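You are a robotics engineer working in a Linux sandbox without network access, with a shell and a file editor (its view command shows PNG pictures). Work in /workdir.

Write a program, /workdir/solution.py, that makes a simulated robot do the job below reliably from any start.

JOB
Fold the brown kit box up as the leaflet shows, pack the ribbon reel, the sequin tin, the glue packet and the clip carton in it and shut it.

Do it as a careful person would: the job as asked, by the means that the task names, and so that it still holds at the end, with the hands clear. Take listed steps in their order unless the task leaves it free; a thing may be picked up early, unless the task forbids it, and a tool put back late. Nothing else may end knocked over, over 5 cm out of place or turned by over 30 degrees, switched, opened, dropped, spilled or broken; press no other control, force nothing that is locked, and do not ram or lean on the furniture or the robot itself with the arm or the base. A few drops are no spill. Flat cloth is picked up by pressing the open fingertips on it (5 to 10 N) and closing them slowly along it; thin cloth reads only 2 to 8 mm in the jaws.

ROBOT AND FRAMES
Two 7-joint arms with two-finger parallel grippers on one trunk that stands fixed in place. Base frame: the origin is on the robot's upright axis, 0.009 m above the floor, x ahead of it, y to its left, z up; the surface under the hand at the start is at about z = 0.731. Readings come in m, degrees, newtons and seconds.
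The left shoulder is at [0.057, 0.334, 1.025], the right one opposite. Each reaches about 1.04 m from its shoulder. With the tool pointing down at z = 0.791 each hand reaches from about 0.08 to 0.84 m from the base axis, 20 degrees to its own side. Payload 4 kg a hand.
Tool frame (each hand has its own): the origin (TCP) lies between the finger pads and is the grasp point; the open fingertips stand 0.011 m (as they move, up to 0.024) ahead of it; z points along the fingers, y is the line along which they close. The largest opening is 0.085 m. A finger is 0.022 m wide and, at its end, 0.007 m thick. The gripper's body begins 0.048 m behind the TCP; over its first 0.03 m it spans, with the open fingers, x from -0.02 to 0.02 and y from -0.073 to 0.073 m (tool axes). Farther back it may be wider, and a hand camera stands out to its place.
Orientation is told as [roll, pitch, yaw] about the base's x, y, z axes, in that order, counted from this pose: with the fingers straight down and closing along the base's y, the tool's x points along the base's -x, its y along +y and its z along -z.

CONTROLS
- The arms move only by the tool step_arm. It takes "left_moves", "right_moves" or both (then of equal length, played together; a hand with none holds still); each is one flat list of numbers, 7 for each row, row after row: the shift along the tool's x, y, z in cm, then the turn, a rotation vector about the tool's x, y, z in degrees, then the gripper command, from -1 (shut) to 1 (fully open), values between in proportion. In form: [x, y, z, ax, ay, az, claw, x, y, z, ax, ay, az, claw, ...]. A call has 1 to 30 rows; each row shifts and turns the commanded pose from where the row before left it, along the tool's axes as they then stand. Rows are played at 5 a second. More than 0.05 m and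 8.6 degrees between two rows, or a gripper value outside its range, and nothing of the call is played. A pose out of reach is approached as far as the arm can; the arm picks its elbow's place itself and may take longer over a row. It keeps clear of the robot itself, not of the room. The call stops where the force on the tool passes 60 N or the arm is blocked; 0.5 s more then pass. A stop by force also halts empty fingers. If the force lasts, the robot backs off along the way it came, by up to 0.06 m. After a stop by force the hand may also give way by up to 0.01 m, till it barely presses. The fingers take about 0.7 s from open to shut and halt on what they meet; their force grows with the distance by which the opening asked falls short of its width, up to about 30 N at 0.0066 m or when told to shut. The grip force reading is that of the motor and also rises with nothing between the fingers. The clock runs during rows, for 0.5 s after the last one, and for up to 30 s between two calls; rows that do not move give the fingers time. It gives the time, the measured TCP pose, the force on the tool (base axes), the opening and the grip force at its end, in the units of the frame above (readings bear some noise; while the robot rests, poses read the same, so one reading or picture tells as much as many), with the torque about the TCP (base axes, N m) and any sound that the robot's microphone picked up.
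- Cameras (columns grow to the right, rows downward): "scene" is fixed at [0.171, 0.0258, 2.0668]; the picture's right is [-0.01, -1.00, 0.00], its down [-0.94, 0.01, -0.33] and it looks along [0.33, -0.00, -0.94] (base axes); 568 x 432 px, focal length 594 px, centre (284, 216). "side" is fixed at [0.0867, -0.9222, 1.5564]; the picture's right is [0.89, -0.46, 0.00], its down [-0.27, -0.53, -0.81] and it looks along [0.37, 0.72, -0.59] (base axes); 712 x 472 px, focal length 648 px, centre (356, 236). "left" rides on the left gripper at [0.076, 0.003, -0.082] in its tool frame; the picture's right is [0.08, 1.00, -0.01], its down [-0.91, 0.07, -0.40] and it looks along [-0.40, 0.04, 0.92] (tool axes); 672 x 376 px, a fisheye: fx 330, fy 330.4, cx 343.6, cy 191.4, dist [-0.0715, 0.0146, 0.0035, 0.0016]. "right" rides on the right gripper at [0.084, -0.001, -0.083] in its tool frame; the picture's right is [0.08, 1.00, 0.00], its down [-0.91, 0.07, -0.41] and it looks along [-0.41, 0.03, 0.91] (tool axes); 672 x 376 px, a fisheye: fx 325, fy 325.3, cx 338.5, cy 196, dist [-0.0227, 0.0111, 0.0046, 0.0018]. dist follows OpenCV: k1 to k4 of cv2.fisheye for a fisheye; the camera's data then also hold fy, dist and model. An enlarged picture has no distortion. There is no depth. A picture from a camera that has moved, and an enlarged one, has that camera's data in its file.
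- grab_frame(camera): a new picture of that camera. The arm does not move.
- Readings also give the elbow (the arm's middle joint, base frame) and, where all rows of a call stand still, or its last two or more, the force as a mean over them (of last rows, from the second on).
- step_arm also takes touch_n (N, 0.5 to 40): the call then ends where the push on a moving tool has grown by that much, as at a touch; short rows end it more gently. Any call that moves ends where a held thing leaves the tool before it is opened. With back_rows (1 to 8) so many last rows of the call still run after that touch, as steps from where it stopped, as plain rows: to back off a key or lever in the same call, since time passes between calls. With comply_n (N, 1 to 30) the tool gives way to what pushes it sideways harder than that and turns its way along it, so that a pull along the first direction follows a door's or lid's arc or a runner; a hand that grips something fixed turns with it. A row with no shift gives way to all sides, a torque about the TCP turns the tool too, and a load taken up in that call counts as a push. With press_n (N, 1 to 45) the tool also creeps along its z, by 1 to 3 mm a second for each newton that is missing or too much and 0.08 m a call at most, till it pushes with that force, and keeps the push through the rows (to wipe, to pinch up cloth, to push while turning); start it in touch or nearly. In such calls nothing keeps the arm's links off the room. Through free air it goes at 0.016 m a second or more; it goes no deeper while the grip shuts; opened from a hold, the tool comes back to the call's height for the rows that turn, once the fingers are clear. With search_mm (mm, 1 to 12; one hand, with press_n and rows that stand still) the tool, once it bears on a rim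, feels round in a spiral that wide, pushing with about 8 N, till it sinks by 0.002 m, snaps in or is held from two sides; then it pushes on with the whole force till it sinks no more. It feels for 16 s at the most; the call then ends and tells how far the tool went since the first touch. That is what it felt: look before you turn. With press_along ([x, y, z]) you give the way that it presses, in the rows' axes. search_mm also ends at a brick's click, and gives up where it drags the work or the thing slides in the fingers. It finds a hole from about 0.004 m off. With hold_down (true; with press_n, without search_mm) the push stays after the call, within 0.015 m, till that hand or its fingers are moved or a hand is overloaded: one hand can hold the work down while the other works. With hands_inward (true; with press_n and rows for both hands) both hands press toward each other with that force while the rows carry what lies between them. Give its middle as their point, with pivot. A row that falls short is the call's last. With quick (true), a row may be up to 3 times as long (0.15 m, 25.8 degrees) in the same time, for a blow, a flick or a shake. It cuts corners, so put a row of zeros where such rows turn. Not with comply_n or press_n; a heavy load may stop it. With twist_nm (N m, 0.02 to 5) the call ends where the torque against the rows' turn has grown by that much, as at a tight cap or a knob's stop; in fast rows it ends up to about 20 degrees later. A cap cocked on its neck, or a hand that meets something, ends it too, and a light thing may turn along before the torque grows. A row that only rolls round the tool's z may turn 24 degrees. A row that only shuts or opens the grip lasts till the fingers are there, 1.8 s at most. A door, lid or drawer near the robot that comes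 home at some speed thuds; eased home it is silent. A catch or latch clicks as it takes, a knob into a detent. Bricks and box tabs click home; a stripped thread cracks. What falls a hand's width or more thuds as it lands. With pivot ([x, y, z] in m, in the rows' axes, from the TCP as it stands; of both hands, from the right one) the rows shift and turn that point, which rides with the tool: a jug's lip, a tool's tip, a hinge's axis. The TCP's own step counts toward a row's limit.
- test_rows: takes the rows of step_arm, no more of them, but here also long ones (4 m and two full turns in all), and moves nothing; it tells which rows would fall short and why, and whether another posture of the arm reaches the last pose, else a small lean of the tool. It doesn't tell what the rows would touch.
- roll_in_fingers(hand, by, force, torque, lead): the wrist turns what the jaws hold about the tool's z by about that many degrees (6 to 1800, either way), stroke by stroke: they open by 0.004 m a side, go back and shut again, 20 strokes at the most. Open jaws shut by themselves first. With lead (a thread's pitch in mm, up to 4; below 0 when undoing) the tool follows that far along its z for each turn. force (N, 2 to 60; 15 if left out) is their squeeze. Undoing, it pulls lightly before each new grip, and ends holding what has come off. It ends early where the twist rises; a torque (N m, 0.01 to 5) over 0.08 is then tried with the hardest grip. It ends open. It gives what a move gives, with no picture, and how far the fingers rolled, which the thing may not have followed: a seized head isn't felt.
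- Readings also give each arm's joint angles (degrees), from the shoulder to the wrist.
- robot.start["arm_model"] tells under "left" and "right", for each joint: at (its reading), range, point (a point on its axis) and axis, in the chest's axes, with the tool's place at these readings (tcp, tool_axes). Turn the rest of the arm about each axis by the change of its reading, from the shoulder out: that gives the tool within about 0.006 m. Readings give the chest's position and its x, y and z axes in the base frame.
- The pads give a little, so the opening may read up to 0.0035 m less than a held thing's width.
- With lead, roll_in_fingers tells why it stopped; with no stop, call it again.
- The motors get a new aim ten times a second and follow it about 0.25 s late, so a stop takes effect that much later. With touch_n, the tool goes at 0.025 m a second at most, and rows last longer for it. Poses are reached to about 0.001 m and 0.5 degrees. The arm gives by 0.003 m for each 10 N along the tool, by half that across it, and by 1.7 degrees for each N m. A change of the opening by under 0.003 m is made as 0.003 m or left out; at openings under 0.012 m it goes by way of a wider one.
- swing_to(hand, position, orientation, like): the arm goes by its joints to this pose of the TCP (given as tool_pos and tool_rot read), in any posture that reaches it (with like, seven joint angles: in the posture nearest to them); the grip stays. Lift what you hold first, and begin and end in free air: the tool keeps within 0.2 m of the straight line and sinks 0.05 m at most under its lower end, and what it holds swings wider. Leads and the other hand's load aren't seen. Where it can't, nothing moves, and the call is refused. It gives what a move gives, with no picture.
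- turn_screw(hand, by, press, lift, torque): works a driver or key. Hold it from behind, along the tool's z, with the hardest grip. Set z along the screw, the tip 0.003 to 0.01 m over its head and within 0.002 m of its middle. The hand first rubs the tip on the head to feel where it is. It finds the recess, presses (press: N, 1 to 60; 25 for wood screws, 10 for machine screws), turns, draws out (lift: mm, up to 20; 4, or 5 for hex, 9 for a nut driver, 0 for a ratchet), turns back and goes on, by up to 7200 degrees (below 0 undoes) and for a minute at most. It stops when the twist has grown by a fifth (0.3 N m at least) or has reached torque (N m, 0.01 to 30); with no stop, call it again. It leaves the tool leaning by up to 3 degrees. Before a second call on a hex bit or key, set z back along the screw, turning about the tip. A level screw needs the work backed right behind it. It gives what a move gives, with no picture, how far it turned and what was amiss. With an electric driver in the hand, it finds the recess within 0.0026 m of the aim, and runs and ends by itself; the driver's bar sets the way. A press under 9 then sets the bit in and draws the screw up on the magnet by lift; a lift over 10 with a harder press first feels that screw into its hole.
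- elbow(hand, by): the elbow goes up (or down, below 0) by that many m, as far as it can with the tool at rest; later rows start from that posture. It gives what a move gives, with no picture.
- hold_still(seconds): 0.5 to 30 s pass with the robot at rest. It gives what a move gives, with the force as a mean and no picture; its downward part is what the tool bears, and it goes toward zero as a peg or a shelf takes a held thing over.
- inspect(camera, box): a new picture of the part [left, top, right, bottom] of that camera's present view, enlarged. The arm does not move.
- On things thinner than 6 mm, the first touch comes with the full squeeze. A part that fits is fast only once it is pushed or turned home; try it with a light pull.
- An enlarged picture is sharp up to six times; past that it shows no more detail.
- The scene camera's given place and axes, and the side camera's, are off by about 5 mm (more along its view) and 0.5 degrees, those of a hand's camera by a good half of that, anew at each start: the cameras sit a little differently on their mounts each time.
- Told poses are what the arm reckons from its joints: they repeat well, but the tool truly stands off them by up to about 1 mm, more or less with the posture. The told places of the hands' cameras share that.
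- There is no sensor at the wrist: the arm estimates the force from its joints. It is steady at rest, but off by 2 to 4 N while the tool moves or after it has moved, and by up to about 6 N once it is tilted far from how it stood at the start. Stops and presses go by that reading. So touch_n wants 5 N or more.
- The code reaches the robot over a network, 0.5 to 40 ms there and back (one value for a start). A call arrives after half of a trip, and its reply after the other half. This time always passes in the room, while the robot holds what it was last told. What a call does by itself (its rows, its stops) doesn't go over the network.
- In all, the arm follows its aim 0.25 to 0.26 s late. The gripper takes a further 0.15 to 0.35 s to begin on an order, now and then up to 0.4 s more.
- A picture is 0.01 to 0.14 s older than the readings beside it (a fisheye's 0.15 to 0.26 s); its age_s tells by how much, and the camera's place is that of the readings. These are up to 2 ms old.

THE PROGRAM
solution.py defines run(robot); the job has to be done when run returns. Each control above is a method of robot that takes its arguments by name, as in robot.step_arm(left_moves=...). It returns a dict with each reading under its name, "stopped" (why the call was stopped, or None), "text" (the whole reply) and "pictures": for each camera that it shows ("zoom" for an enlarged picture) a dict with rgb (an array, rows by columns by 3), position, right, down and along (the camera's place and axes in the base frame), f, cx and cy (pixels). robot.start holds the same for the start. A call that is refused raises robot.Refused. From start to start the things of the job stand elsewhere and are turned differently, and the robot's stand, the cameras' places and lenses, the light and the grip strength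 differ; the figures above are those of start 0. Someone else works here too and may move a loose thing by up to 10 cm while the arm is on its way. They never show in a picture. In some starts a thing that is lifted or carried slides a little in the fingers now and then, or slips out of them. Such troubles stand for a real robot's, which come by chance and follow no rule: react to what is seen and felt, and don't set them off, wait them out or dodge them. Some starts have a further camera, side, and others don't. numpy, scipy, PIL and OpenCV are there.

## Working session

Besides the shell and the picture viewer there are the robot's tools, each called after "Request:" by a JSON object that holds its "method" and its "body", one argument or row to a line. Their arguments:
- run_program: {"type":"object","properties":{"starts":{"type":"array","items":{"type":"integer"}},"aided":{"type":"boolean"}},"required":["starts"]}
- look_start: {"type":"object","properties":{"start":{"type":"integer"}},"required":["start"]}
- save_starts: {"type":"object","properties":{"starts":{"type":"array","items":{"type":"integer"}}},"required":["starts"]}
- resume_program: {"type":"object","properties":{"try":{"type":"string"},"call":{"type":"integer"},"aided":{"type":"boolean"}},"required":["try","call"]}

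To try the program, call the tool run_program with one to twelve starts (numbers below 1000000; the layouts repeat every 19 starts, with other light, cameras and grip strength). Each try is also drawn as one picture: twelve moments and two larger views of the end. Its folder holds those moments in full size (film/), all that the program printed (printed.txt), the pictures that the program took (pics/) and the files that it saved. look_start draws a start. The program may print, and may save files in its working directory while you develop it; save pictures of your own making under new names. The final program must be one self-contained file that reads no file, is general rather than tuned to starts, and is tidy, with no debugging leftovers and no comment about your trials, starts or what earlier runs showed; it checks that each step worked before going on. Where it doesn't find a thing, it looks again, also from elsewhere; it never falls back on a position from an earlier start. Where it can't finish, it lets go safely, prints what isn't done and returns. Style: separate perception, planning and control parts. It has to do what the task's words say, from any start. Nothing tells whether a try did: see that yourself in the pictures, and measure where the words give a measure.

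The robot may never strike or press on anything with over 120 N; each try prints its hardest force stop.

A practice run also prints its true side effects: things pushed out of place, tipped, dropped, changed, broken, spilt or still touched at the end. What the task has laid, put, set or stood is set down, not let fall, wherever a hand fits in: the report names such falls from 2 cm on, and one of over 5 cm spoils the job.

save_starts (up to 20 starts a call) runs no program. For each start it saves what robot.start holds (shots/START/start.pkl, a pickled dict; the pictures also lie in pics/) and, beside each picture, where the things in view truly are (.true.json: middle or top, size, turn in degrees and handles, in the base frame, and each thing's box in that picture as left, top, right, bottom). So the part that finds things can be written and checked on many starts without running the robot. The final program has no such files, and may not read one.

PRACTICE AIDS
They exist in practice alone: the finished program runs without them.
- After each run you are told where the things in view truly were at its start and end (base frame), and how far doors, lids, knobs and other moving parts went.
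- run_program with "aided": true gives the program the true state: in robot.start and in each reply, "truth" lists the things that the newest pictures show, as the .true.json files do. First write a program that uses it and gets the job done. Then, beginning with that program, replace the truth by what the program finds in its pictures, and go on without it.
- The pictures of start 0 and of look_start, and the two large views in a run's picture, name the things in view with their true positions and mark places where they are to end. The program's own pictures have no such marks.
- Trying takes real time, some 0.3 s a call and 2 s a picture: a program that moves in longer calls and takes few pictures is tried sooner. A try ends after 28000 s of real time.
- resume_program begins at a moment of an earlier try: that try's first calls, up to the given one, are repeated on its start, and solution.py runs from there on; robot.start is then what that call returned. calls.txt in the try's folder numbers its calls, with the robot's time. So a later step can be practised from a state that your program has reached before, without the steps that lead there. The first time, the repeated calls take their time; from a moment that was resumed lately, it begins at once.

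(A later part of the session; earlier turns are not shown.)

Request:
{"method": "run_program", "body": {
  "starts": [202,203,204,205,206,207,208,209,210,211,212,213]
}}

```text
start 202: the program ran to its end; ended at 617 s after 350 calls; force stops 0; side effects: none; picture: runs/072_start202/film.png
truly, at the start (base frame, m): brown kit box middle [0.586, 0.027, 0.732], turned -179.0 degrees; ribbon reel middle [0.523, 0.307, 0.739], turned -99.0 degrees; brown kit box inside top [0.586, 0.025, 0.734], turned -179.0 degrees; sequin tin middle [0.608, 0.289, 0.74], turned -94.0 degrees; glue packet middle [0.522, -0.372, 0.741], turned -75.0 degrees; clip carton middle [0.608, -0.402, 0.74], turned -85.0 degrees; brown kit box right lid wing middle [0.496, -0.195, 0.732], turned to 0.0 degrees (shut 90.0, open 0.0); brown kit box lid middle [0.591, -0.189, 0.732], turned to 0.0 degrees (shut 90.0, open 0.0); brown kit box right back ear middle [0.483, -0.086, 0.732], turned to 0.0 degrees (shut 90.0, open 0.0); brown kit box lid flap middle [0.593, -0.29, 0.732], turned to 0.0 degrees (shut 90.0, open 0.0); brown kit box back wall middle [0.589, -0.084, 0.732], turned to -0.0 degrees (shut 90.0, open 0.0); brown kit box left lid wing middle [0.687, -0.19, 0.732], turned to 0.0 degrees (shut 90.0, open 0.0); brown kit box right front ear middle [0.478, 0.137, 0.732], turned to -0.0 degrees (shut 90.0, open 0.0); brown kit box inner wall middle [0.583, 0.192, 0.732], turned to 0.0 degrees (shut 90.0, open 0.0); brown kit box wall top middle [0.583, 0.165, 0.732], turned to -0.0 degrees (shut 90.0, open 0.0); brown kit box front wall middle [0.584, 0.138, 0.732], turned to -0.0 degrees (shut 90.0, open 0.0)
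truly, at the end (base frame, m): brown kit box middle [0.528, 0.032, 0.732], turned -171.0 degrees; ribbon reel middle [0.491, 0.045, 0.742], turned -69.0 degrees; brown kit box inside top [0.528, 0.03, 0.734], turned -171.0 degrees; sequin tin middle [0.554, 0.055, 0.743], turned -64.0 degrees; glue packet middle [0.506, -0.015, 0.744], turned -81.0 degrees; clip carton middle [0.565, -0.007, 0.743], turned -80.0 degrees; brown kit box wall top middle [0.514, 0.114, 0.78], turned to 90.8 degrees (shut 90.0, open 0.0); brown kit box front wall middle [0.514, 0.117, 0.756], turned to 89.4 degrees (shut 90.0, open 0.0); brown kit box inner wall middle [0.515, 0.11, 0.756], turned to 88.4 degrees (shut 90.0, open 0.0); brown kit box lid flap middle [0.516, 0.106, 0.754], turned to 84.9 degrees (shut 90.0, open 0.0); brown kit box right front ear middle [0.463, 0.105, 0.756], turned to 89.6 degrees (shut 90.0, open 0.0); brown kit box left front ear middle [0.566, 0.122, 0.756], turned to 89.6 degrees (shut 90.0, open 0.0); brown kit box lid middle [0.529, 0.025, 0.777], turned to 94.7 degrees (shut 90.0, open 0.0); brown kit box right side middle [0.447, 0.018, 0.756], turned to 89.6 degrees (shut 90.0, open 0.0); brown kit box right lid wing middle [0.455, 0.015, 0.758], turned to 98.2 degrees (shut 90.0, open 0.0); brown kit box left side middle [0.608, 0.045, 0.756], turned to 89.6 degrees (shut 90.0, open 0.0)
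truly, parts that move: brown kit box right lid wing turns from 90 (shut) to 0 (open) degrees: 0 at the start, 0 to 166.3 on the way, 98.2 at the end; brown kit box lid turns from 90 (shut) to 0 (open) degrees: 0 at the start, -0.1 to 94.7 on the way, 94.7 at the end; brown kit box right back ear turns from 90 (shut) to 0 (open) degrees: 0 at the start, -10.7 to 150.7 on the way, 89.6 at the end; brown kit box lid flap turns from 90 (shut) to 0 (open) degrees: 0 at the start, 0 to 109.2 on the way, 84.9 at the end; brown kit box back wall turns from 90 (shut) to 0 (open) degrees: -0 at the start, -0.1 to 90.5 on the way, 87.7 at the end; brown kit box left lid wing turns from 90 (shut) to 0 (open) degrees: 0 at the start, 0 to 164 on the way, 96.8 at the end; brown kit box right front ear turns from 90 (shut) to 0 (open) degrees: -0 at the start, -10.7 to 155.1 on the way, 89.6 at the end; brown kit box inner wall turns from 90 (shut) to 0 (open) degrees: 0 at the start, 0 to 119.4 on the way, 88.4 at the end
The box is folded, packed and shut.

start 203: the program ran to its end; ended at 393 s after 248 calls; force stops 0; side effects: none; picture: runs/072_start203/film.png
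truly, at the start (base frame, m): brown kit box middle [0.373, -0.049, 0.748], turned 175.0 degrees; ribbon reel middle [0.38, 0.196, 0.756], turned -91.0 degrees; brown kit box inside top [0.372, -0.05, 0.749], turned 175.0 degrees; sequin tin middle [0.483, 0.193, 0.756], turned -134.0 degrees; glue packet middle [0.317, -0.467, 0.756], turned -84.0 degrees; clip carton middle [0.434, -0.462, 0.755], turned -71.0 degrees; brown kit box left front ear middle [0.487, 0.055, 0.748], turned to -0.0 degrees (shut 90.0, open 0.0); brown kit box lid flap middle [0.347, -0.365, 0.748], turned to 0.0 degrees (shut 90.0, open 0.0); brown kit box left side middle [0.478, -0.057, 0.748], turned to 0.0 degrees (shut 90.0, open 0.0); box leaflet middle [0.685, -0.172, 0.879], turned -107.0 degrees; brown kit box left lid wing middle [0.45, -0.275, 0.748], turned to 0.0 degrees (shut 90.0, open 0.0); brown kit box front wall middle [0.382, 0.062, 0.748], turned to -0.0 degrees (shut 90.0, open 0.0); brown kit box wall top middle [0.384, 0.089, 0.748], turned to -0.0 degrees (shut 90.0, open 0.0); brown kit box inner wall middle [0.386, 0.116, 0.748], turned to 0.0 degrees (shut 90.0, open 0.0); brown kit box lid middle [0.355, -0.264, 0.748], turned to 0.0 degrees (shut 90.0, open 0.0); brown kit box left back ear middle [0.469, -0.167, 0.748], turned to 0.0 degrees (shut 90.0, open 0.0)
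truly, at the end (base frame, m): brown kit box middle [0.464, 0.067, 0.748], turned 164.0 degrees; ribbon reel middle [0.38, 0.196, 0.756], turned -91.0 degrees; brown kit box inside top [0.464, 0.065, 0.749], turned 164.0 degrees; sequin tin middle [0.483, 0.193, 0.756], turned -134.0 degrees; glue packet middle [0.317, -0.467, 0.756], turned -84.0 degrees; clip carton middle [0.434, -0.462, 0.755], turned -71.0 degrees; brown kit box right back ear middle [0.388, -0.001, 0.772], turned to 85.3 degrees (shut 90.0, open 0.0); brown kit box left back ear middle [0.494, -0.031, 0.772], turned to 84.8 degrees (shut 90.0, open 0.0); brown kit box back wall middle [0.434, -0.04, 0.748], turned to -0.0 degrees (shut 90.0, open 0.0); brown kit box right lid wing middle [0.313, -0.119, 0.748], turned to 0.1 degrees (shut 90.0, open 0.0); brown kit box right side middle [0.385, 0.089, 0.772], turned to 89.5 degrees (shut 90.0, open 0.0); brown kit box left side middle [0.543, 0.044, 0.772], turned to 89.5 degrees (shut 90.0, open 0.0); brown kit box lid middle [0.405, -0.142, 0.748], turned to 0.0 degrees (shut 90.0, open 0.0); brown kit box wall top middle [0.487, 0.147, 0.796], turned to 90.9 degrees (shut 90.0, open 0.0); brown kit box lid flap middle [0.378, -0.239, 0.748], turned to 0.0 degrees (shut 90.0, open 0.0); brown kit box inner wall middle [0.486, 0.143, 0.772], turned to 88.2 degrees (shut 90.0, open 0.0)
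truly, parts that move: brown kit box left front ear turns from 90 (shut) to 0 (open) degrees: -0 at the start, -9.3 to 155.2 on the way, 89.6 at the end; brown kit box lid flap turns from 90 (shut) to 0 (open) degrees: 0 at the start, 0 to 0 on the way, 0 at the end; brown kit box left side turns from 90 (shut) to 0 (open) degrees: 0 at the start, 0 to 139 on the way, 89.5 at the end; brown kit box left lid wing turns from 90 (shut) to 0 (open) degrees: 0 at the start, 0 to 0.1 on the way, 0.1 at the end; brown kit box front wall turns from 90 (shut) to 0 (open) degrees: -0 at the start, -0.1 to 91.6 on the way, 89.4 at the end; brown kit box wall top turns from 90 (shut) to 0 (open) degrees: -0 at the start, -0.2 to 91.9 on the way, 90.9 at the end; brown kit box inner wall turns from 90 (shut) to 0 (open) degrees: 0 at the start, 0 to 117.2 on the way, 88.2 at the end; brown kit box lid turns from 90 (shut) to 0 (open) degrees: 0 at the start, 0 to 0.1 on the way, 0 at the end
Could not fold the wings and the flap: a path could not be followed.
Could not fold the wings and the flap: a path could not be followed.
Could not fold the wings and the flap: a path could not be followed.
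Not done: fold the wings and the flap, fold the back wall, pack the things, shut the lid.

start 204: the program ran to its end; ended at 399 s after 220 calls; force stops 0; side effects: none; picture: runs/072_start204/film.png
truly, at the start (base frame, m): brown kit box middle [0.609, 0.018, 0.734], turned -178.0 degrees; ribbon reel middle [0.469, 0.291, 0.741], turned -111.0 degrees; brown kit box inside top [0.609, 0.016, 0.736], turned -178.0 degrees; sequin tin middle [0.599, 0.257, 0.742], turned -81.0 degrees; glue packet middle [0.536, -0.398, 0.742], turned -99.0 degrees; clip carton middle [0.656, -0.409, 0.742], turned -111.0 degrees; brown kit box right front ear middle [0.5, 0.127, 0.734], turned to -0.0 degrees (shut 90.0, open 0.0); brown kit box lid flap middle [0.618, -0.299, 0.734], turned to 0.0 degrees (shut 90.0, open 0.0); brown kit box inner wall middle [0.604, 0.183, 0.734], turned to 0.0 degrees (shut 90.0, open 0.0); brown kit box wall top middle [0.604, 0.156, 0.734], turned to -0.0 degrees (shut 90.0, open 0.0); brown kit box front wall middle [0.605, 0.128, 0.734], turned to -0.0 degrees (shut 90.0, open 0.0); brown kit box right lid wing middle [0.52, -0.205, 0.734], turned to 0.0 degrees (shut 90.0, open 0.0); brown kit box lid middle [0.615, -0.198, 0.734], turned to 0.0 degrees (shut 90.0, open 0.0); brown kit box right side middle [0.503, 0.014, 0.734], turned to 0.0 degrees (shut 90.0, open 0.0); brown kit box left lid wing middle [0.711, -0.199, 0.734], turned to 0.0 degrees (shut 90.0, open 0.0); brown kit box left front ear middle [0.711, 0.133, 0.734], turned to -0.0 degrees (shut 90.0, open 0.0)
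truly, at the end (base frame, m): brown kit box middle [0.544, -0.007, 0.734], turned -169.0 degrees; ribbon reel middle [0.469, 0.291, 0.741], turned -111.0 degrees; brown kit box inside top [0.544, -0.009, 0.736], turned -169.0 degrees; sequin tin middle [0.599, 0.257, 0.742], turned -81.0 degrees; glue packet middle [0.536, -0.398, 0.742], turned -99.0 degrees; clip carton middle [0.656, -0.409, 0.742], turned -111.0 degrees; brown kit box right back ear middle [0.506, -0.101, 0.758], turned to 85.6 degrees (shut 90.0, open 0.0); brown kit box left back ear middle [0.614, -0.081, 0.758], turned to 84.6 degrees (shut 90.0, open 0.0); brown kit box back wall middle [0.565, -0.116, 0.734], turned to -0.0 degrees (shut 90.0, open 0.0); brown kit box right lid wing middle [0.492, -0.241, 0.734], turned to 0.0 degrees (shut 90.0, open 0.0); brown kit box right side middle [0.464, -0.023, 0.758], turned to 89.6 degrees (shut 90.0, open 0.0); brown kit box left side middle [0.624, 0.009, 0.758], turned to 89.6 degrees (shut 90.0, open 0.0); brown kit box lid middle [0.585, -0.219, 0.734], turned to 0.0 degrees (shut 90.0, open 0.0); brown kit box wall top middle [0.528, 0.075, 0.782], turned to 91.5 degrees (shut 90.0, open 0.0); brown kit box lid flap middle [0.604, -0.318, 0.734], turned to 0.0 degrees (shut 90.0, open 0.0); brown kit box inner wall middle [0.529, 0.071, 0.758], turned to 87.7 degrees (shut 90.0, open 0.0)
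truly, parts that move: brown kit box right front ear turns from 90 (shut) to 0 (open) degrees: -0 at the start, -9 to 156.6 on the way, 89.6 at the end; brown kit box lid flap turns from 90 (shut) to 0 (open) degrees: 0 at the start, 0 to 0 on the way, 0 at the end; brown kit box inner wall turns from 90 (shut) to 0 (open) degrees: 0 at the start, 0 to 122.5 on the way, 87.7 at the end; brown kit box wall top turns from 90 (shut) to 0 (open) degrees: -0 at the start, -0.2 to 92.7 on the way, 91.5 at the end; brown kit box front wall turns from 90 (shut) to 0 (open) degrees: -0 at the start, -0 to 92.4 on the way, 89.4 at the end; brown kit box right lid wing turns from 90 (shut) to 0 (open) degrees: 0 at the start, 0 to 0.1 on the way, 0 at the end; brown kit box lid turns from 90 (shut) to 0 (open) degrees: 0 at the start, 0 to 0 on the way, 0 at the end; brown kit box right side turns from 90 (shut) to 0 (open) degrees: 0 at the start, 0 to 138.8 on the way, 89.6 at the end
Could not fold the wings and the flap: stopped in row 4 (left hand): the arm was blocked; the commanded pose is now the measured one.
Could not fold the wings and the flap: stopped in row 4 (left hand): the arm was blocked; the commanded pose is now the measured one.
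Could not fold the wings and the flap: stopped in row 4 (left hand): the arm was blocked; the commanded pose is now the measured one.
Not done: fold the wings and the flap, fold the back wall, pack the things, shut the lid.

start 205: the program ran to its end; ended at 635 s after 361 calls; force stops 0; side effects: none; picture: runs/072_start205/film.png
truly, at the start (base frame, m): brown kit box middle [0.503, 0.014, 0.737], turned 154.0 degrees; ribbon reel middle [0.41, 0.281, 0.744], turned -83.0 degrees; brown kit box inside top [0.503, 0.012, 0.738], turned 154.0 degrees; sequin tin middle [0.52, 0.28, 0.746], turned -105.0 degrees; glue packet middle [0.389, -0.439, 0.745], turned -83.0 degrees; clip carton middle [0.532, -0.38, 0.744], turned -62.0 degrees; brown kit box right front ear middle [0.457, 0.161, 0.737], turned to -0.0 degrees (shut 90.0, open 0.0); brown kit box right side middle [0.408, 0.059, 0.737], turned to 0.0 degrees (shut 90.0, open 0.0); brown kit box left lid wing middle [0.495, -0.225, 0.737], turned to 0.0 degrees (shut 90.0, open 0.0); brown kit box front wall middle [0.551, 0.114, 0.737], turned to -0.0 degrees (shut 90.0, open 0.0); brown kit box wall top middle [0.563, 0.138, 0.737], turned to -0.0 degrees (shut 90.0, open 0.0); brown kit box lid middle [0.41, -0.181, 0.737], turned to 0.0 degrees (shut 90.0, open 0.0); brown kit box inner wall middle [0.575, 0.163, 0.737], turned to 0.0 degrees (shut 90.0, open 0.0); brown kit box lid flap middle [0.366, -0.272, 0.737], turned to 0.0 degrees (shut 90.0, open 0.0); brown kit box left back ear middle [0.551, -0.131, 0.737], turned to 0.0 degrees (shut 90.0, open 0.0); brown kit box back wall middle [0.455, -0.086, 0.737], turned to -0.0 degrees (shut 90.0, open 0.0)
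truly, at the end (base frame, m): brown kit box middle [0.508, 0.032, 0.737], turned 164.0 degrees; ribbon reel middle [0.482, 0.062, 0.747], turned -53.0 degrees; brown kit box inside top [0.507, 0.03, 0.738], turned 164.0 degrees; sequin tin middle [0.543, 0.042, 0.749], turned -75.0 degrees; glue packet middle [0.469, 0.002, 0.748], turned -106.0 degrees; clip carton middle [0.526, -0.019, 0.747], turned 74.0 degrees; brown kit box wall top middle [0.531, 0.112, 0.785], turned to 91.2 degrees (shut 90.0, open 0.0); brown kit box front wall middle [0.532, 0.116, 0.761], turned to 89.4 degrees (shut 90.0, open 0.0); brown kit box inner wall middle [0.53, 0.109, 0.761], turned to 87.9 degrees (shut 90.0, open 0.0); brown kit box lid flap middle [0.529, 0.105, 0.759], turned to 86.4 degrees (shut 90.0, open 0.0); brown kit box right front ear middle [0.481, 0.127, 0.761], turned to 89.6 degrees (shut 90.0, open 0.0); brown kit box left front ear middle [0.581, 0.098, 0.761], turned to 89.6 degrees (shut 90.0, open 0.0); brown kit box lid middle [0.506, 0.026, 0.782], turned to 93.5 degrees (shut 90.0, open 0.0); brown kit box right lid wing middle [0.436, 0.049, 0.763], turned to 98.3 degrees (shut 90.0, open 0.0); brown kit box left lid wing middle [0.579, 0.008, 0.763], turned to 96.8 degrees (shut 90.0, open 0.0); brown kit box right side middle [0.429, 0.055, 0.761], turned to 89.5 degrees (shut 90.0, open 0.0)
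truly, parts that move: brown kit box right front ear turns from 90 (shut) to 0 (open) degrees: -0 at the start, -13.7 to 152.9 on the way, 89.6 at the end; brown kit box right side turns from 90 (shut) to 0 (open) degrees: 0 at the start, 0 to 141.1 on the way, 89.5 at the end; brown kit box left lid wing turns from 90 (shut) to 0 (open) degrees: 0 at the start, 0 to 163.8 on the way, 96.8 at the end; brown kit box front wall turns from 90 (shut) to 0 (open) degrees: -0 at the start, -0.1 to 91.6 on the way, 89.4 at the end; brown kit box wall top turns from 90 (shut) to 0 (open) degrees: -0 at the start, -0 to 92.1 on the way, 91.2 at the end; brown kit box lid turns from 90 (shut) to 0 (open) degrees: 0 at the start, -0.2 to 93.5 on the way, 93.5 at the end; brown kit box inner wall turns from 90 (shut) to 0 (open) degrees: 0 at the start, 0 to 117.7 on the way, 87.9 at the end; brown kit box lid flap turns from 90 (shut) to 0 (open) degrees: 0 at the start, 0 to 108.7 on the way, 86.4 at the end
The box is folded, packed and shut.

start 206: the program ran to its end; ended at 625 s after 360 calls; force stops 0; side effects: none; picture: runs/072_start206/film.png
truly, at the start (base frame, m): brown kit box middle [0.54, 0.069, 0.738], turned -167.0 degrees; ribbon reel middle [0.492, 0.365, 0.745], turned -100.0 degrees; brown kit box inside top [0.541, 0.067, 0.739], turned -167.0 degrees; sequin tin middle [0.595, 0.346, 0.747], turned -110.0 degrees; glue packet middle [0.557, -0.316, 0.747], turned -103.0 degrees; clip carton middle [0.718, -0.345, 0.746], turned -118.0 degrees; brown kit box right lid wing middle [0.497, -0.166, 0.738], turned to 0.0 degrees (shut 90.0, open 0.0); brown kit box inner wall middle [0.502, 0.23, 0.738], turned to 0.0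 degrees (shut 90.0, open 0.0); brown kit box wall top middle [0.508, 0.204, 0.738], turned to -0.0 degrees (shut 90.0, open 0.0); brown kit box front wall middle [0.515, 0.177, 0.738], turned to -0.0 degrees (shut 90.0, open 0.0); brown kit box lid middle [0.59, -0.141, 0.738], turned to 0.0 degrees (shut 90.0, open 0.0); brown kit box lid flap middle [0.613, -0.24, 0.738], turned to 0.0 degrees (shut 90.0, open 0.0); brown kit box right front ear middle [0.412, 0.154, 0.738], turned to -0.0 degrees (shut 90.0, open 0.0); brown kit box left front ear middle [0.617, 0.203, 0.738], turned to -0.0 degrees (shut 90.0, open 0.0); brown kit box right back ear middle [0.463, -0.062, 0.738], turned to 0.0 degrees (shut 90.0, open 0.0); brown kit box back wall middle [0.565, -0.039, 0.738], turned to -0.0 degrees (shut 90.0, open 0.0)
truly, at the end (base frame, m): brown kit box middle [0.497, 0.093, 0.738], turned -166.0 degrees; ribbon reel middle [0.461, 0.105, 0.748], turned -70.0 degrees; brown kit box inside top [0.497, 0.091, 0.739], turned -166.0 degrees; sequin tin middle [0.523, 0.12, 0.75], turned -80.0 degrees; glue packet middle [0.477, 0.047, 0.75], turned -76.0 degrees; clip carton middle [0.538, 0.061, 0.749], turned -75.0 degrees; brown kit box wall top middle [0.477, 0.174, 0.786], turned to 91.4 degrees (shut 90.0, open 0.0); brown kit box front wall middle [0.476, 0.177, 0.762], turned to 89.4 degrees (shut 90.0, open 0.0); brown kit box inner wall middle [0.478, 0.17, 0.762], turned to 87.8 degrees (shut 90.0, open 0.0); brown kit box lid flap middle [0.479, 0.166, 0.76], turned to 84.9 degrees (shut 90.0, open 0.0); brown kit box left front ear middle [0.527, 0.187, 0.762], turned to 89.6 degrees (shut 90.0, open 0.0); brown kit box right front ear middle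 [0.426, 0.161, 0.762], turned to 89.6 degrees (shut 90.0, open 0.0); brown kit box lid middle [0.499, 0.086, 0.783], turned to 94.8 degrees (shut 90.0, open 0.0); brown kit box left side middle [0.576, 0.113, 0.762], turned to 89.6 degrees (shut 90.0, open 0.0); brown kit box left lid wing middle [0.57, 0.107, 0.764], turned to 98.1 degrees (shut 90.0, open 0.0); brown kit box right lid wing middle [0.426, 0.07, 0.764], turned to 97.9 degrees (shut 90.0, open 0.0)
truly, parts that move: brown kit box right lid wing turns from 90 (shut) to 0 (open) degrees: 0 at the start, 0 to 165.4 on the way, 97.9 at the end; brown kit box inner wall turns from 90 (shut) to 0 (open) degrees: 0 at the start, 0 to 121.2 on the way, 87.8 at the end; brown kit box wall top turns from 90 (shut) to 0 (open) degrees: -0 at the start, -0.1 to 92.5 on the way, 91.4 at the end; brown kit box front wall turns from 90 (shut) to 0 (open) degrees: -0 at the start, -0.1 to 92.1 on the way, 89.4 at the end; brown kit box lid turns from 90 (shut) to 0 (open) degrees: 0 at the start, 0 to 94.8 on the way, 94.8 at the end; brown kit box lid flap turns from 90 (shut) to 0 (open) degrees: 0 at the start, 0 to 109.9 on the way, 84.9 at the end; brown kit box right front ear turns from 90 (shut) to 0 (open) degrees: -0 at the start, -9.6 to 154.7 on the way, 89.6 at the end; brown kit box left front ear turns from 90 (shut) to 0 (open) degrees: -0 at the start, -11.7 to 154.3 on the way, 89.6 at the end
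The box is folded, packed and shut.

start 207: the program ran to its end; ended at 615 s after 351 calls; force stops 0; side effects: none; picture: runs/072_start207/film.png
truly, at the start (base frame, m): brown kit box middle [0.443, 0.017, 0.743], turned 167.0 degrees; ribbon reel middle [0.374, 0.291, 0.751], turned -83.0 degrees; brown kit box inside top [0.443, 0.015, 0.745], turned 167.0 degrees; sequin tin middle [0.505, 0.226, 0.752], turned -45.0 degrees; glue packet middle [0.392, -0.389, 0.751], turned -73.0 degrees; clip carton middle [0.492, -0.356, 0.75], turned -74.0 degrees; brown kit box left lid wing middle [0.488, -0.218, 0.743], turned to 0.0 degrees (shut 90.0, open 0.0); brown kit box inner wall middle [0.48, 0.178, 0.743], turned to 0.0 degrees (shut 90.0, open 0.0); brown kit box wall top middle [0.474, 0.152, 0.743], turned to -0.0 degrees (shut 90.0, open 0.0); brown kit box front wall middle [0.468, 0.125, 0.743], turned to -0.0 degrees (shut 90.0, open 0.0); brown kit box left front ear middle [0.571, 0.103, 0.743], turned to -0.0 degrees (shut 90.0, open 0.0); brown kit box lid middle [0.396, -0.194, 0.743], turned to 0.0 degrees (shut 90.0, open 0.0); brown kit box lid flap middle [0.373, -0.293, 0.743], turned to 0.0 degrees (shut 90.0, open 0.0); brown kit box left back ear middle [0.522, -0.114, 0.743], turned to 0.0 degrees (shut 90.0, open 0.0); brown kit box right front ear middle [0.365, 0.15, 0.743], turned to -0.0 degrees (shut 90.0, open 0.0); brown kit box back wall middle [0.419, -0.091, 0.743], turned to -0.0 degrees (shut 90.0, open 0.0)
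truly, at the end (base frame, m): brown kit box middle [0.463, 0.073, 0.743], turned 176.0 degrees; ribbon reel middle [0.431, 0.095, 0.754], turned -52.0 degrees; brown kit box inside top [0.463, 0.071, 0.745], turned 176.0 degrees; sequin tin middle [0.493, 0.091, 0.755], turned -14.0 degrees; glue packet middle [0.431, 0.031, 0.754], turned -94.0 degrees; clip carton middle [0.491, 0.027, 0.753], turned -94.0 degrees; brown kit box wall top middle [0.468, 0.156, 0.791], turned to 90.6 degrees (shut 90.0, open 0.0); brown kit box front wall middle [0.468, 0.159, 0.768], turned to 89.4 degrees (shut 90.0, open 0.0); brown kit box inner wall middle [0.468, 0.152, 0.768], turned to 88.5 degrees (shut 90.0, open 0.0); brown kit box lid flap middle [0.468, 0.148, 0.765], turned to 84.9 degrees (shut 90.0, open 0.0); brown kit box left front ear middle [0.52, 0.152, 0.768], turned to 89.6 degrees (shut 90.0, open 0.0); brown kit box right front ear middle [0.416, 0.159, 0.768], turned to 89.6 degrees (shut 90.0, open 0.0); brown kit box lid middle [0.462, 0.066, 0.788], turned to 94.7 degrees (shut 90.0, open 0.0); brown kit box left side middle [0.544, 0.067, 0.768], turned to 89.6 degrees (shut 90.0, open 0.0); brown kit box left lid wing middle [0.537, 0.063, 0.77], turned to 97.2 degrees (shut 90.0, open 0.0); brown kit box right lid wing middle [0.388, 0.073, 0.77], turned to 98.4 degrees (shut 90.0, open 0.0)
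truly, parts that move: brown kit box left lid wing turns from 90 (shut) to 0 (open) degrees: 0 at the start, 0 to 164.3 on the way, 97.2 at the end; brown kit box inner wall turns from 90 (shut) to 0 (open) degrees: 0 at the start, 0 to 118 on the way, 88.5 at the end; brown kit box wall top turns from 90 (shut) to 0 (open) degrees: -0 at the start, -0 to 91.8 on the way, 90.6 at the end; brown kit box front wall turns from 90 (shut) to 0 (open) degrees: -0 at the start, -0.1 to 90.9 on the way, 89.4 at the end; brown kit box left front ear turns from 90 (shut) to 0 (open) degrees: -0 at the start, -8.7 to 155.8 on the way, 89.6 at the end; brown kit box lid turns from 90 (shut) to 0 (open) degrees: 0 at the start, 0 to 94.8 on the way, 94.7 at the end; brown kit box lid flap turns from 90 (shut) to 0 (open) degrees: 0 at the start, 0 to 106.9 on the way, 84.9 at the end; brown kit box left back ear turns from 90 (shut) to 0 (open) degrees: 0 at the start, -8.7 to 151.8 on the way, 89.4 at the end
The box is folded, packed and shut.

start 208: the program ran to its end; ended at 626 s after 366 calls; force stops 0; side effects: none; picture: runs/072_start208/film.png
truly, at the start (base frame, m): brown kit box middle [0.434, 0.099, 0.744], turned 130.0 degrees; ribbon reel middle [0.403, 0.329, 0.751], turned -93.0 degrees; brown kit box inside top [0.433, 0.098, 0.745], turned 130.0 degrees; sequin tin middle [0.537, 0.41, 0.753], turned -107.0 degrees; glue packet middle [0.438, -0.278, 0.752], turned -66.0 degrees; clip carton middle [0.544, -0.301, 0.751], turned -97.0 degrees; brown kit box right front ear middle [0.453, 0.252, 0.744], turned to 0.0 degrees (shut 90.0, open 0.0); brown kit box inner wall middle [0.561, 0.205, 0.744], turned to 0.0 degrees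 (shut 90.0, open 0.0); brown kit box wall top middle [0.54, 0.188, 0.744], turned to -0.0 degrees (shut 90.0, open 0.0); brown kit box front wall middle [0.519, 0.17, 0.744], turned to -0.0 degrees (shut 90.0, open 0.0); white t-shirt middle [0.732, -0.494, 0.781], its own corners (two of the hem, then the upper outer ends) [[0.731, -0.432, 0.748], [0.736, -0.496, 0.748], [0.639, -0.536, 0.747], [0.809, -0.444, 0.748]], the middle of its top edge [0.731, -0.585, 0.75], 19% lying open; laundry tray middle [0.727, -0.494, 0.771], turned -89.0 degrees; flag middle [0.739, 0.598, 0.761], its own corners [[0.713, 0.522, 0.747], [0.68, 0.617, 0.743], [0.683, 0.683, 0.743], [0.836, 0.567, 0.744]], 36% lying open; brown kit box right side middle [0.367, 0.18, 0.744], turned to 0.0 degrees (shut 90.0, open 0.0); brown kit box left lid wing middle [0.328, -0.115, 0.744], turned to 0.0 degrees (shut 90.0, open 0.0); brown kit box left front ear middle [0.588, 0.09, 0.744], turned to -0.0 degrees (shut 90.0, open 0.0)
truly, at the end (base frame, m): brown kit box middle [0.466, 0.153, 0.744], turned 178.0 degrees; ribbon reel middle [0.434, 0.174, 0.754], turned -64.0 degrees; brown kit box inside top [0.466, 0.151, 0.745], turned 178.0 degrees; sequin tin middle [0.498, 0.172, 0.756], turned -78.0 degrees; glue packet middle [0.437, 0.111, 0.755], turned -92.0 degrees; clip carton middle [0.497, 0.109, 0.754], turned -92.0 degrees; brown kit box wall top middle [0.47, 0.236, 0.792], turned to 91.3 degrees (shut 90.0, open 0.0); brown kit box front wall middle [0.47, 0.24, 0.768], turned to 89.4 degrees (shut 90.0, open 0.0); brown kit box inner wall middle [0.47, 0.233, 0.768], turned to 87.8 degrees (shut 90.0, open 0.0); brown kit box lid flap middle [0.47, 0.228, 0.766], turned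 to 84.9 degrees (shut 90.0, open 0.0); brown kit box right front ear middle [0.418, 0.239, 0.768], turned to 89.6 degrees (shut 90.0, open 0.0); brown kit box left front ear middle [0.522, 0.234, 0.768], turned to 89.6 degrees (shut 90.0, open 0.0); brown kit box lid middle [0.466, 0.146, 0.788], turned to 94.8 degrees (shut 90.0, open 0.0); brown kit box right side middle [0.385, 0.156, 0.768], turned to 89.6 degrees (shut 90.0, open 0.0); brown kit box right lid wing middle [0.392, 0.152, 0.77], turned to 97.7 degrees (shut 90.0, open 0.0); brown kit box left side middle [0.548, 0.15, 0.768], turned to 89.6 degrees (shut 90.0, open 0.0)
truly, parts that move: brown kit box right front ear turns from 90 (shut) to 0 (open) degrees: 0 at the start, -13.4 to 154.2 on the way, 89.6 at the end; brown kit box inner wall turns from 90 (shut) to 0 (open) degrees: 0 at the start, 0 to 118.7 on the way, 87.8 at the end; brown kit box wall top turns from 90 (shut) to 0 (open) degrees: -0 at the start, -0.1 to 92.3 on the way, 91.3 at the end; brown kit box front wall turns from 90 (shut) to 0 (open) degrees: -0 at the start, -0.1 to 91.6 on the way, 89.4 at the end; brown kit box right side turns from 90 (shut) to 0 (open) degrees: 0 at the start, 0 to 140.9 on the way, 89.6 at the end; brown kit box left lid wing turns from 90 (shut) to 0 (open) degrees: 0 at the start, 0 to 163.8 on the way, 96.7 at the end; brown kit box left front ear turns from 90 (shut) to 0 (open) degrees: -0 at the start, -10.8 to 157 on the way, 89.6 at the end; brown kit box left back ear turns from 90 (shut) to 0 (open) degrees: 0 at the start, -10.8 to 150.7 on the way, 89.4 at the end
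The box is folded, packed and shut.

start 209: the program ran to its end; ended at 585 s after 339 calls; force stops 0; side effects: none; picture: runs/072_start209/film.png
truly, at the start (base frame, m): brown kit box middle [0.594, 0.102, 0.732], turned 177.0 degrees; ribbon reel middle [0.512, 0.345, 0.74], turned -66.0 degrees; brown kit box inside top [0.594, 0.1, 0.734], turned 177.0 degrees; sequin tin middle [0.617, 0.333, 0.74], turned -93.0 degrees; glue packet middle [0.485, -0.352, 0.74], turned -113.0 degrees; clip carton middle [0.649, -0.341, 0.739], turned -75.0 degrees; brown kit box right front ear middle [0.494, 0.219, 0.732], turned to -0.0 degrees (shut 90.0, open 0.0); brown kit box wall top middle [0.6, 0.24, 0.732], turned to -0.0 degrees (shut 90.0, open 0.0); brown kit box inner wall middle [0.602, 0.267, 0.732], turned to 0.0 degrees (shut 90.0, open 0.0); brown kit box front wall middle [0.599, 0.213, 0.732], turned to -0.0 degrees (shut 90.0, open 0.0); brown kit box right side middle [0.489, 0.107, 0.732], turned to 0.0 degrees (shut 90.0, open 0.0); brown kit box right lid wing middle [0.489, -0.113, 0.732], turned to 0.0 degrees (shut 90.0, open 0.0); brown kit box right back ear middle [0.484, -0.003, 0.732], turned to 0.0 degrees (shut 90.0, open 0.0); brown kit box lid middle [0.585, -0.114, 0.732], turned to 0.0 degrees (shut 90.0, open 0.0); brown kit box lid flap middle [0.58, -0.215, 0.732], turned to 0.0 degrees (shut 90.0, open 0.0); brown kit box left front ear middle [0.705, 0.21, 0.732], turned to -0.0 degrees (shut 90.0, open 0.0)
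truly, at the end (base frame, m): brown kit box middle [0.553, 0.061, 0.732], turned -178.0 degrees; ribbon reel middle [0.518, 0.079, 0.743], turned -36.0 degrees; brown kit box inside top [0.553, 0.06, 0.734], turned -178.0 degrees; glue packet middle [0.526, 0.018, 0.743], turned -88.0 degrees; clip carton middle [0.587, 0.02, 0.742], turned -87.0 degrees; brown kit box wall top middle [0.55, 0.145, 0.78], turned to 91.3 degrees (shut 90.0, open 0.0); brown kit box front wall middle [0.549, 0.148, 0.756], turned to 89.4 degrees (shut 90.0, open 0.0); brown kit box inner wall middle [0.55, 0.141, 0.756], turned to 87.9 degrees (shut 90.0, open 0.0); brown kit box lid flap middle [0.55, 0.137, 0.754], turned to 85.9 degrees (shut 90.0, open 0.0); brown kit box left front ear middle [0.602, 0.147, 0.756], turned to 89.6 degrees (shut 90.0, open 0.0); brown kit box right front ear middle [0.497, 0.143, 0.756], turned to 89.6 degrees (shut 90.0, open 0.0); brown kit box lid middle [0.553, 0.055, 0.777], turned to 94.0 degrees (shut 90.0, open 0.0); brown kit box left lid wing middle [0.628, 0.06, 0.758], turned to 95.1 degrees (shut 90.0, open 0.0); brown kit box left side middle [0.634, 0.065, 0.756], turned to 89.5 degrees (shut 90.0, open 0.0); brown kit box right lid wing middle [0.479, 0.055, 0.758], turned to 98.4 degrees (shut 90.0, open 0.0); brown kit box right side middle [0.471, 0.058, 0.756], turned to 89.5 degrees (shut 90.0, open 0.0)
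truly, parts that move: brown kit box right front ear turns from 90 (shut) to 0 (open) degrees: -0 at the start, -14.3 to 153 on the way, 89.6 at the end; brown kit box wall top turns from 90 (shut) to 0 (open) degrees: -0 at the start, -0 to 92.4 on the way, 91.3 at the end; brown kit box inner wall turns from 90 (shut) to 0 (open) degrees: 0 at the start, 0 to 118.7 on the way, 87.9 at the end; brown kit box front wall turns from 90 (shut) to 0 (open) degrees: -0 at the start, -0.1 to 91.5 on the way, 89.4 at the end; brown kit box right side turns from 90 (shut) to 0 (open) degrees: 0 at the start, 0 to 141.3 on the way, 89.5 at the end; brown kit box right lid wing turns from 90 (shut) to 0 (open) degrees: 0 at the start, 0 to 166.1 on the way, 98.4 at the end; brown kit box right back ear turns from 90 (shut) to 0 (open) degrees: 0 at the start, -14.3 to 151.9 on the way, 89.5 at the end; brown kit box lid turns from 90 (shut) to 0 (open) degrees: 0 at the start, 0 to 94 on the way, 94 at the end
The box is folded, packed and shut.

start 210: the program ran to its end; ended at 603 s after 341 calls; force stops 0; side effects: none; picture: runs/072_start210/film.png
truly, at the start (base frame, m): brown kit box middle [0.425, 0.105, 0.735], turned 156.0 degrees; ribbon reel middle [0.437, 0.362, 0.742], turned -88.0 degrees; brown kit box inside top [0.424, 0.103, 0.736], turned 156.0 degrees; sequin tin middle [0.529, 0.384, 0.744], turned -91.0 degrees; glue packet middle [0.398, -0.291, 0.744], turned -116.0 degrees; clip carton middle [0.497, -0.324, 0.743], turned -125.0 degrees; brown kit box inner wall middle [0.491, 0.256, 0.735], turned to 0.0 degrees (shut 90.0, open 0.0); brown kit box left back ear middle [0.477, -0.038, 0.735], turned to 0.0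 degrees (shut 90.0, open 0.0); brown kit box wall top middle [0.48, 0.232, 0.735], turned to -0.0 degrees (shut 90.0, open 0.0); brown kit box left lid wing middle [0.425, -0.134, 0.735], turned to 0.0 degrees (shut 90.0, open 0.0); brown kit box left front ear middle [0.567, 0.166, 0.735], turned to -0.0 degrees (shut 90.0, open 0.0); brown kit box front wall middle [0.469, 0.206, 0.735], turned to -0.0 degrees (shut 90.0, open 0.0); brown kit box left side middle [0.522, 0.063, 0.735], turned to -0.0 degrees (shut 90.0, open 0.0); brown kit box back wall middle [0.381, 0.003, 0.735], turned to -0.0 degrees (shut 90.0, open 0.0); box leaflet middle [0.752, 0.096, 0.866], turned -104.0 degrees; brown kit box lid middle [0.338, -0.093, 0.735], turned to -0.0 degrees (shut 90.0, open 0.0)
truly, at the end (base frame, m): brown kit box middle [0.465, 0.136, 0.735], turned 170.0 degrees; ribbon reel middle [0.435, 0.162, 0.745], turned -58.0 degrees; brown kit box inside top [0.464, 0.135, 0.736], turned 170.0 degrees; sequin tin middle [0.499, 0.151, 0.747], turned -61.0 degrees; glue packet middle [0.428, 0.1, 0.747], turned -100.0 degrees; clip carton middle [0.487, 0.089, 0.746], turned -100.0 degrees; brown kit box wall top middle [0.479, 0.219, 0.783], turned to 90.7 degrees (shut 90.0, open 0.0); brown kit box front wall middle [0.479, 0.222, 0.759], turned to 89.4 degrees (shut 90.0, open 0.0); brown kit box inner wall middle [0.478, 0.215, 0.759], turned to 88.4 degrees (shut 90.0, open 0.0); brown kit box lid flap middle [0.477, 0.21, 0.757], turned to 84.9 degrees (shut 90.0, open 0.0); brown kit box right front ear middle [0.427, 0.227, 0.759], turned to 89.6 degrees (shut 90.0, open 0.0); brown kit box left front ear middle [0.531, 0.209, 0.759], turned to 89.6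 degrees (shut 90.0, open 0.0); brown kit box lid middle [0.463, 0.129, 0.78], turned to 94.8 degrees (shut 90.0, open 0.0); brown kit box right side middle [0.384, 0.15, 0.759], turned to 89.6 degrees (shut 90.0, open 0.0); brown kit box right lid wing middle [0.39, 0.145, 0.761], turned to 97.3 degrees (shut 90.0, open 0.0); brown kit box left side middle [0.545, 0.122, 0.759], turned to 89.6 degrees (shut 90.0, open 0.0)
truly, parts that move: brown kit box inner wall turns from 90 (shut) to 0 (open) degrees: 0 at the start, 0 to 116.8 on the way, 88.4 at the end; brown kit box left back ear turns from 90 (shut) to 0 (open) degrees: 0 at the start, -11.2 to 150.6 on the way, 89.4 at the end; brown kit box wall top turns from 90 (shut) to 0 (open) degrees: -0 at the start, -0 to 91.4 on the way, 90.7 at the end; brown kit box left lid wing turns from 90 (shut) to 0 (open) degrees: 0 at the start, 0 to 163.9 on the way, 96.9 at the end; brown kit box left front ear turns from 90 (shut) to 0 (open) degrees: -0 at the start, -11.3 to 156.4 on the way, 89.6 at the end; brown kit box front wall turns from 90 (shut) to 0 (open) degrees: -0 at the start, -0.1 to 91.3 on the way, 89.4 at the end; brown kit box left side turns from 90 (shut) to 0 (open) degrees: -0 at the start, -0 to 139.9 on the way, 89.6 at the end; brown kit box back wall turns from 90 (shut) to 0 (open) degrees: -0 at the start, -0.9 to 90.5 on the way, 87.6 at the end
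The box is folded, packed and shut.

start 211: the program ran to its end; ended at 632 s after 368 calls; force stops 0; side effects: none; picture: runs/072_start211/film.png
truly, at the start (base frame, m): brown kit box middle [0.464, 0.128, 0.75], turned 139.0 degrees; ribbon reel middle [0.392, 0.374, 0.757], turned -100.0 degrees; brown kit box inside top [0.463, 0.127, 0.751], turned 139.0 degrees; sequin tin middle [0.503, 0.413, 0.758], turned -72.0 degrees; glue packet middle [0.439, -0.256, 0.758], turned -85.0 degrees; clip carton middle [0.59, -0.278, 0.757], turned -80.0 degrees; brown kit box right front ear middle [0.458, 0.282, 0.75], turned to -0.0 degrees (shut 90.0, open 0.0); brown kit box inner wall middle [0.572, 0.253, 0.75], turned to 0.0 degrees (shut 90.0, open 0.0); brown kit box wall top middle [0.554, 0.233, 0.75], turned to -0.0 degrees (shut 90.0, open 0.0); brown kit box front wall middle [0.536, 0.212, 0.75], turned to -0.0 degrees (shut 90.0, open 0.0); brown kit box left lid wing middle [0.393, -0.1, 0.75], turned to 0.0 degrees (shut 90.0, open 0.0); brown kit box left back ear middle [0.472, -0.024, 0.75], turned to 0.0 degrees (shut 90.0, open 0.0); brown kit box right side middle [0.384, 0.197, 0.75], turned to 0.0 degrees (shut 90.0, open 0.0); brown kit box lid middle [0.323, -0.035, 0.75], turned to -0.0 degrees (shut 90.0, open 0.0); brown kit box back wall middle [0.392, 0.045, 0.75], turned to -0.0 degrees (shut 90.0, open 0.0); brown kit box left front ear middle [0.617, 0.145, 0.75], turned to -0.0 degrees (shut 90.0, open 0.0)
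truly, at the end (base frame, m): brown kit box middle [0.488, 0.146, 0.75], turned -175.0 degrees; ribbon reel middle [0.452, 0.163, 0.76], turned -70.0 degrees; brown kit box inside top [0.488, 0.144, 0.751], turned -175.0 degrees; sequin tin middle [0.516, 0.168, 0.761], turned -42.0 degrees; glue packet middle [0.463, 0.101, 0.761], turned -85.0 degrees; clip carton middle [0.524, 0.106, 0.76], turned -85.0 degrees; brown kit box wall top middle [0.481, 0.229, 0.798], turned to 91.3 degrees (shut 90.0, open 0.0); brown kit box front wall middle [0.48, 0.232, 0.774], turned to 89.4 degrees (shut 90.0, open 0.0); brown kit box inner wall middle [0.481, 0.225, 0.774], turned to 87.9 degrees (shut 90.0, open 0.0); brown kit box lid flap middle [0.481, 0.222, 0.771], turned to 87.6 degrees (shut 90.0, open 0.0); brown kit box right front ear middle [0.428, 0.224, 0.774], turned to 89.6 degrees (shut 90.0, open 0.0); brown kit box left front ear middle [0.533, 0.234, 0.774], turned to 89.6 degrees (shut 90.0, open 0.0); brown kit box lid middle [0.489, 0.141, 0.794], turned to 92.5 degrees (shut 90.0, open 0.0); brown kit box right lid wing middle [0.414, 0.137, 0.776], turned to 97.6 degrees (shut 90.0, open 0.0); brown kit box left lid wing middle [0.562, 0.15, 0.776], turned to 98.1 degrees (shut 90.0, open 0.0); brown kit box right side middle [0.407, 0.139, 0.774], turned to 89.4 degrees (shut 90.0, open 0.0)
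truly, parts that move: brown kit box right front ear turns from 90 (shut) to 0 (open) degrees: -0 at the start, -11.7 to 155.2 on the way, 89.6 at the end; brown kit box inner wall turns from 90 (shut) to 0 (open) degrees: 0 at the start, 0 to 118.4 on the way, 87.9 at the end; brown kit box wall top turns from 90 (shut) to 0 (open) degrees: -0 at the start, -0.1 to 92.2 on the way, 91.3 at the end; brown kit box front wall turns from 90 (shut) to 0 (open) degrees: -0 at the start, -0.1 to 91.4 on the way, 89.4 at the end; brown kit box left lid wing turns from 90 (shut) to 0 (open) degrees: 0 at the start, 0 to 165.8 on the way, 98.1 at the end; brown kit box left back ear turns from 90 (shut) to 0 (open) degrees: 0 at the start, -11.3 to 149.4 on the way, 89.6 at the end; brown kit box right side turns from 90 (shut) to 0 (open) degrees: 0 at the start, 0 to 140.1 on the way, 89.4 at the end; brown kit box lid turns from 90 (shut) to 0 (open) degrees: -0 at the start, -0 to 92.5 on the way, 92.5 at the end
The box is folded, packed and shut.

start 212: the program ran to its end; ended at 622 s after 351 calls; force stops 0; side effects: none; picture: runs/072_start212/film.png
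truly, at the start (base frame, m): brown kit box middle [0.509, 0.063, 0.738], turned -179.0 degrees; ribbon reel middle [0.453, 0.348, 0.746], turned -100.0 degrees; brown kit box inside top [0.509, 0.062, 0.739], turned -179.0 degrees; sequin tin middle [0.614, 0.291, 0.746], turned -102.0 degrees; glue packet middle [0.398, -0.414, 0.747], turned -72.0 degrees; clip carton middle [0.515, -0.374, 0.745], turned -87.0 degrees; brown kit box lid flap middle [0.516, -0.254, 0.738], turned to 0.0 degrees (shut 90.0, open 0.0); brown kit box lid middle [0.514, -0.153, 0.738], turned to 0.0 degrees (shut 90.0, open 0.0); brown kit box right lid wing middle [0.418, -0.158, 0.738], turned to 0.0 degrees (shut 90.0, open 0.0); brown kit box left lid wing middle [0.609, -0.154, 0.738], turned to 0.0 degrees (shut 90.0, open 0.0); brown kit box inner wall middle [0.505, 0.228, 0.738], turned to 0.0 degrees (shut 90.0, open 0.0); brown kit box wall top middle [0.505, 0.202, 0.738], turned to -0.0 degrees (shut 90.0, open 0.0); brown kit box front wall middle [0.506, 0.174, 0.738], turned to -0.0 degrees (shut 90.0, open 0.0); brown kit box right front ear middle [0.401, 0.173, 0.738], turned to -0.0 degrees (shut 90.0, open 0.0); brown kit box back wall middle [0.511, -0.047, 0.738], turned to -0.0 degrees (shut 90.0, open 0.0); brown kit box right back ear middle [0.406, -0.049, 0.738], turned to 0.0 degrees (shut 90.0, open 0.0)
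truly, at the end (base frame, m): brown kit box middle [0.485, 0.07, 0.738], turned 175.0 degrees; ribbon reel middle [0.453, 0.092, 0.749], turned -70.0 degrees; brown kit box inside top [0.485, 0.068, 0.739], turned 175.0 degrees; sequin tin middle [0.518, 0.087, 0.749], turned -72.0 degrees; glue packet middle [0.453, 0.03, 0.75], turned -94.0 degrees; clip carton middle [0.513, 0.025, 0.748], turned -94.0 degrees; brown kit box wall top middle [0.492, 0.153, 0.786], turned to 90.9 degrees (shut 90.0, open 0.0); brown kit box front wall middle [0.492, 0.156, 0.762], turned to 89.4 degrees (shut 90.0, open 0.0); brown kit box inner wall middle [0.491, 0.149, 0.762], turned to 88.3 degrees (shut 90.0, open 0.0); brown kit box lid flap middle [0.491, 0.145, 0.759], turned to 85.2 degrees (shut 90.0, open 0.0); brown kit box right front ear middle [0.439, 0.157, 0.762], turned to 89.6 degrees (shut 90.0, open 0.0); brown kit box left front ear middle [0.544, 0.149, 0.762], turned to 89.6 degrees (shut 90.0, open 0.0); brown kit box lid middle [0.484, 0.063, 0.782], turned to 94.5 degrees (shut 90.0, open 0.0); brown kit box right lid wing middle [0.41, 0.071, 0.764], turned to 97.4 degrees (shut 90.0, open 0.0); brown kit box right side middle [0.404, 0.076, 0.762], turned to 89.6 degrees (shut 90.0, open 0.0); brown kit box left lid wing middle [0.559, 0.059, 0.764], turned to 97.6 degrees (shut 90.0, open 0.0)
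truly, parts that move: brown kit box lid flap turns from 90 (shut) to 0 (open) degrees: 0 at the start, 0 to 109.2 on the way, 85.2 at the end; brown kit box lid turns from 90 (shut) to 0 (open) degrees: 0 at the start, -0.1 to 94.5 on the way, 94.5 at the end; brown kit box right lid wing turns from 90 (shut) to 0 (open) degrees: 0 at the start, 0 to 164.7 on the way, 97.4 at the end; brown kit box left lid wing turns from 90 (shut) to 0 (open) degrees: 0 at the start, 0 to 165.1 on the way, 97.6 at the end; brown kit box inner wall turns from 90 (shut) to 0 (open) degrees: 0 at the start, 0 to 119.2 on the way, 88.3 at the end; brown kit box wall top turns from 90 (shut) to 0 (open) degrees: -0 at the start, -0.1 to 92 on the way, 90.9 at the end; brown kit box front wall turns from 90 (shut) to 0 (open) degrees: -0 at the start, -0.1 to 91.9 on the way, 89.4 at the end; brown kit box right front ear turns from 90 (shut) to 0 (open) degrees: -0 at the start, -11.9 to 153.7 on the way, 89.6 at the end
The box is folded, packed and shut.

start 213: the program ran to its end; ended at 645 s after 366 calls; force stops 0; side effects: none; picture: runs/072_start213/film.png
truly, at the start (base frame, m): brown kit box middle [0.48, 0.219, 0.731], turned -170.0 degrees; ribbon reel middle [0.449, 0.468, 0.739], turned -83.0 degrees; brown kit box inside top [0.48, 0.218, 0.733], turned -170.0 degrees; sequin tin middle [0.593, 0.451, 0.74], turned -76.0 degrees; glue packet middle [0.513, -0.182, 0.739], turned -54.0 degrees; clip carton middle [0.595, -0.218, 0.739], turned -74.0 degrees; brown kit box right lid wing middle [0.423, -0.013, 0.731], turned to 0.0 degrees (shut 90.0, open 0.0); brown kit box right back ear middle [0.395, 0.093, 0.731], turned to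 0.0 degrees (shut 90.0, open 0.0); brown kit box lid middle [0.517, 0.006, 0.731], turned to 0.0 degrees (shut 90.0, open 0.0); brown kit box inner wall middle [0.451, 0.382, 0.731], turned to 0.0 degrees (shut 90.0, open 0.0); brown kit box back wall middle [0.499, 0.11, 0.731], turned to -0.0 degrees (shut 90.0, open 0.0); brown kit box wall top middle [0.456, 0.355, 0.731], turned to -0.0 degrees (shut 90.0, open 0.0); brown kit box lid flap middle [0.534, -0.093, 0.731], turned to 0.0 degrees (shut 90.0, open 0.0); brown kit box left front ear middle [0.564, 0.348, 0.731], turned to -0.0 degrees (shut 90.0, open 0.0); brown kit box front wall middle [0.461, 0.328, 0.731], turned to -0.0 degrees (shut 90.0, open 0.0); brown kit box right side middle [0.376, 0.201, 0.731], turned to 0.0 degrees (shut 90.0, open 0.0)
truly, at the end (base frame, m): brown kit box middle [0.451, 0.194, 0.731], turned -164.0 degrees; ribbon reel middle [0.414, 0.204, 0.742], turned -53.0 degrees; brown kit box inside top [0.452, 0.192, 0.733], turned -164.0 degrees; sequin tin middle [0.476, 0.221, 0.743], turned -46.0 degrees; glue packet middle [0.433, 0.145, 0.742], turned 106.0 degrees; clip carton middle [0.492, 0.162, 0.742], turned -74.0 degrees; brown kit box wall top middle [0.428, 0.274, 0.779], turned to 90.8 degrees (shut 90.0, open 0.0); brown kit box front wall middle [0.428, 0.277, 0.756], turned to 89.4 degrees (shut 90.0, open 0.0); brown kit box inner wall middle [0.43, 0.27, 0.756], turned to 88.3 degrees (shut 90.0, open 0.0); brown kit box lid flap middle [0.431, 0.267, 0.753], turned to 87.1 degrees (shut 90.0, open 0.0); brown kit box right front ear middle [0.378, 0.26, 0.756], turned to 89.6 degrees (shut 90.0, open 0.0); brown kit box left front ear middle [0.479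, 0.288, 0.756], turned to 89.6 degrees (shut 90.0, open 0.0); brown kit box lid middle [0.453, 0.188, 0.776], turned to 93.0 degrees (shut 90.0, open 0.0); brown kit box right lid wing middle [0.38, 0.17, 0.758], turned to 98.2 degrees (shut 90.0, open 0.0); brown kit box right side middle [0.372, 0.171, 0.756], turned to 89.5 degrees (shut 90.0, open 0.0); brown kit box left lid wing middle [0.524, 0.211, 0.758], turned to 96.5 degrees (shut 90.0, open 0.0)
truly, parts that move: brown kit box right lid wing turns from 90 (shut) to 0 (open) degrees: 0 at the start, 0 to 165.9 on the way, 98.2 at the end; brown kit box right back ear turns from 90 (shut) to 0 (open) degrees: 0 at the start, -11.8 to 148.8 on the way, 89.5 at the end; brown kit box lid turns from 90 (shut) to 0 (open) degrees: 0 at the start, 0 to 93 on the way, 93 at the end; brown kit box inner wall turns from 90 (shut) to 0 (open) degrees: 0 at the start, 0 to 117.6 on the way, 88.3 at the end; brown kit box back wall turns from 90 (shut) to 0 (open) degrees: -0 at the start, -0.1 to 90.5 on the way, 89.4 at the end; brown kit box wall top turns from 90 (shut) to 0 (open) degrees: -0 at the start, -0.1 to 92 on the way, 90.8 at the end; brown kit box lid flap turns from 90 (shut) to 0 (open) degrees: 0 at the start, 0 to 108.8 on the way, 87.1 at the end; brown kit box left front ear turns from 90 (shut) to 0 (open) degrees: -0 at the start, -10.7 to 156.2 on the way, 89.6 at the end
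The box is folded, packed and shut.
```

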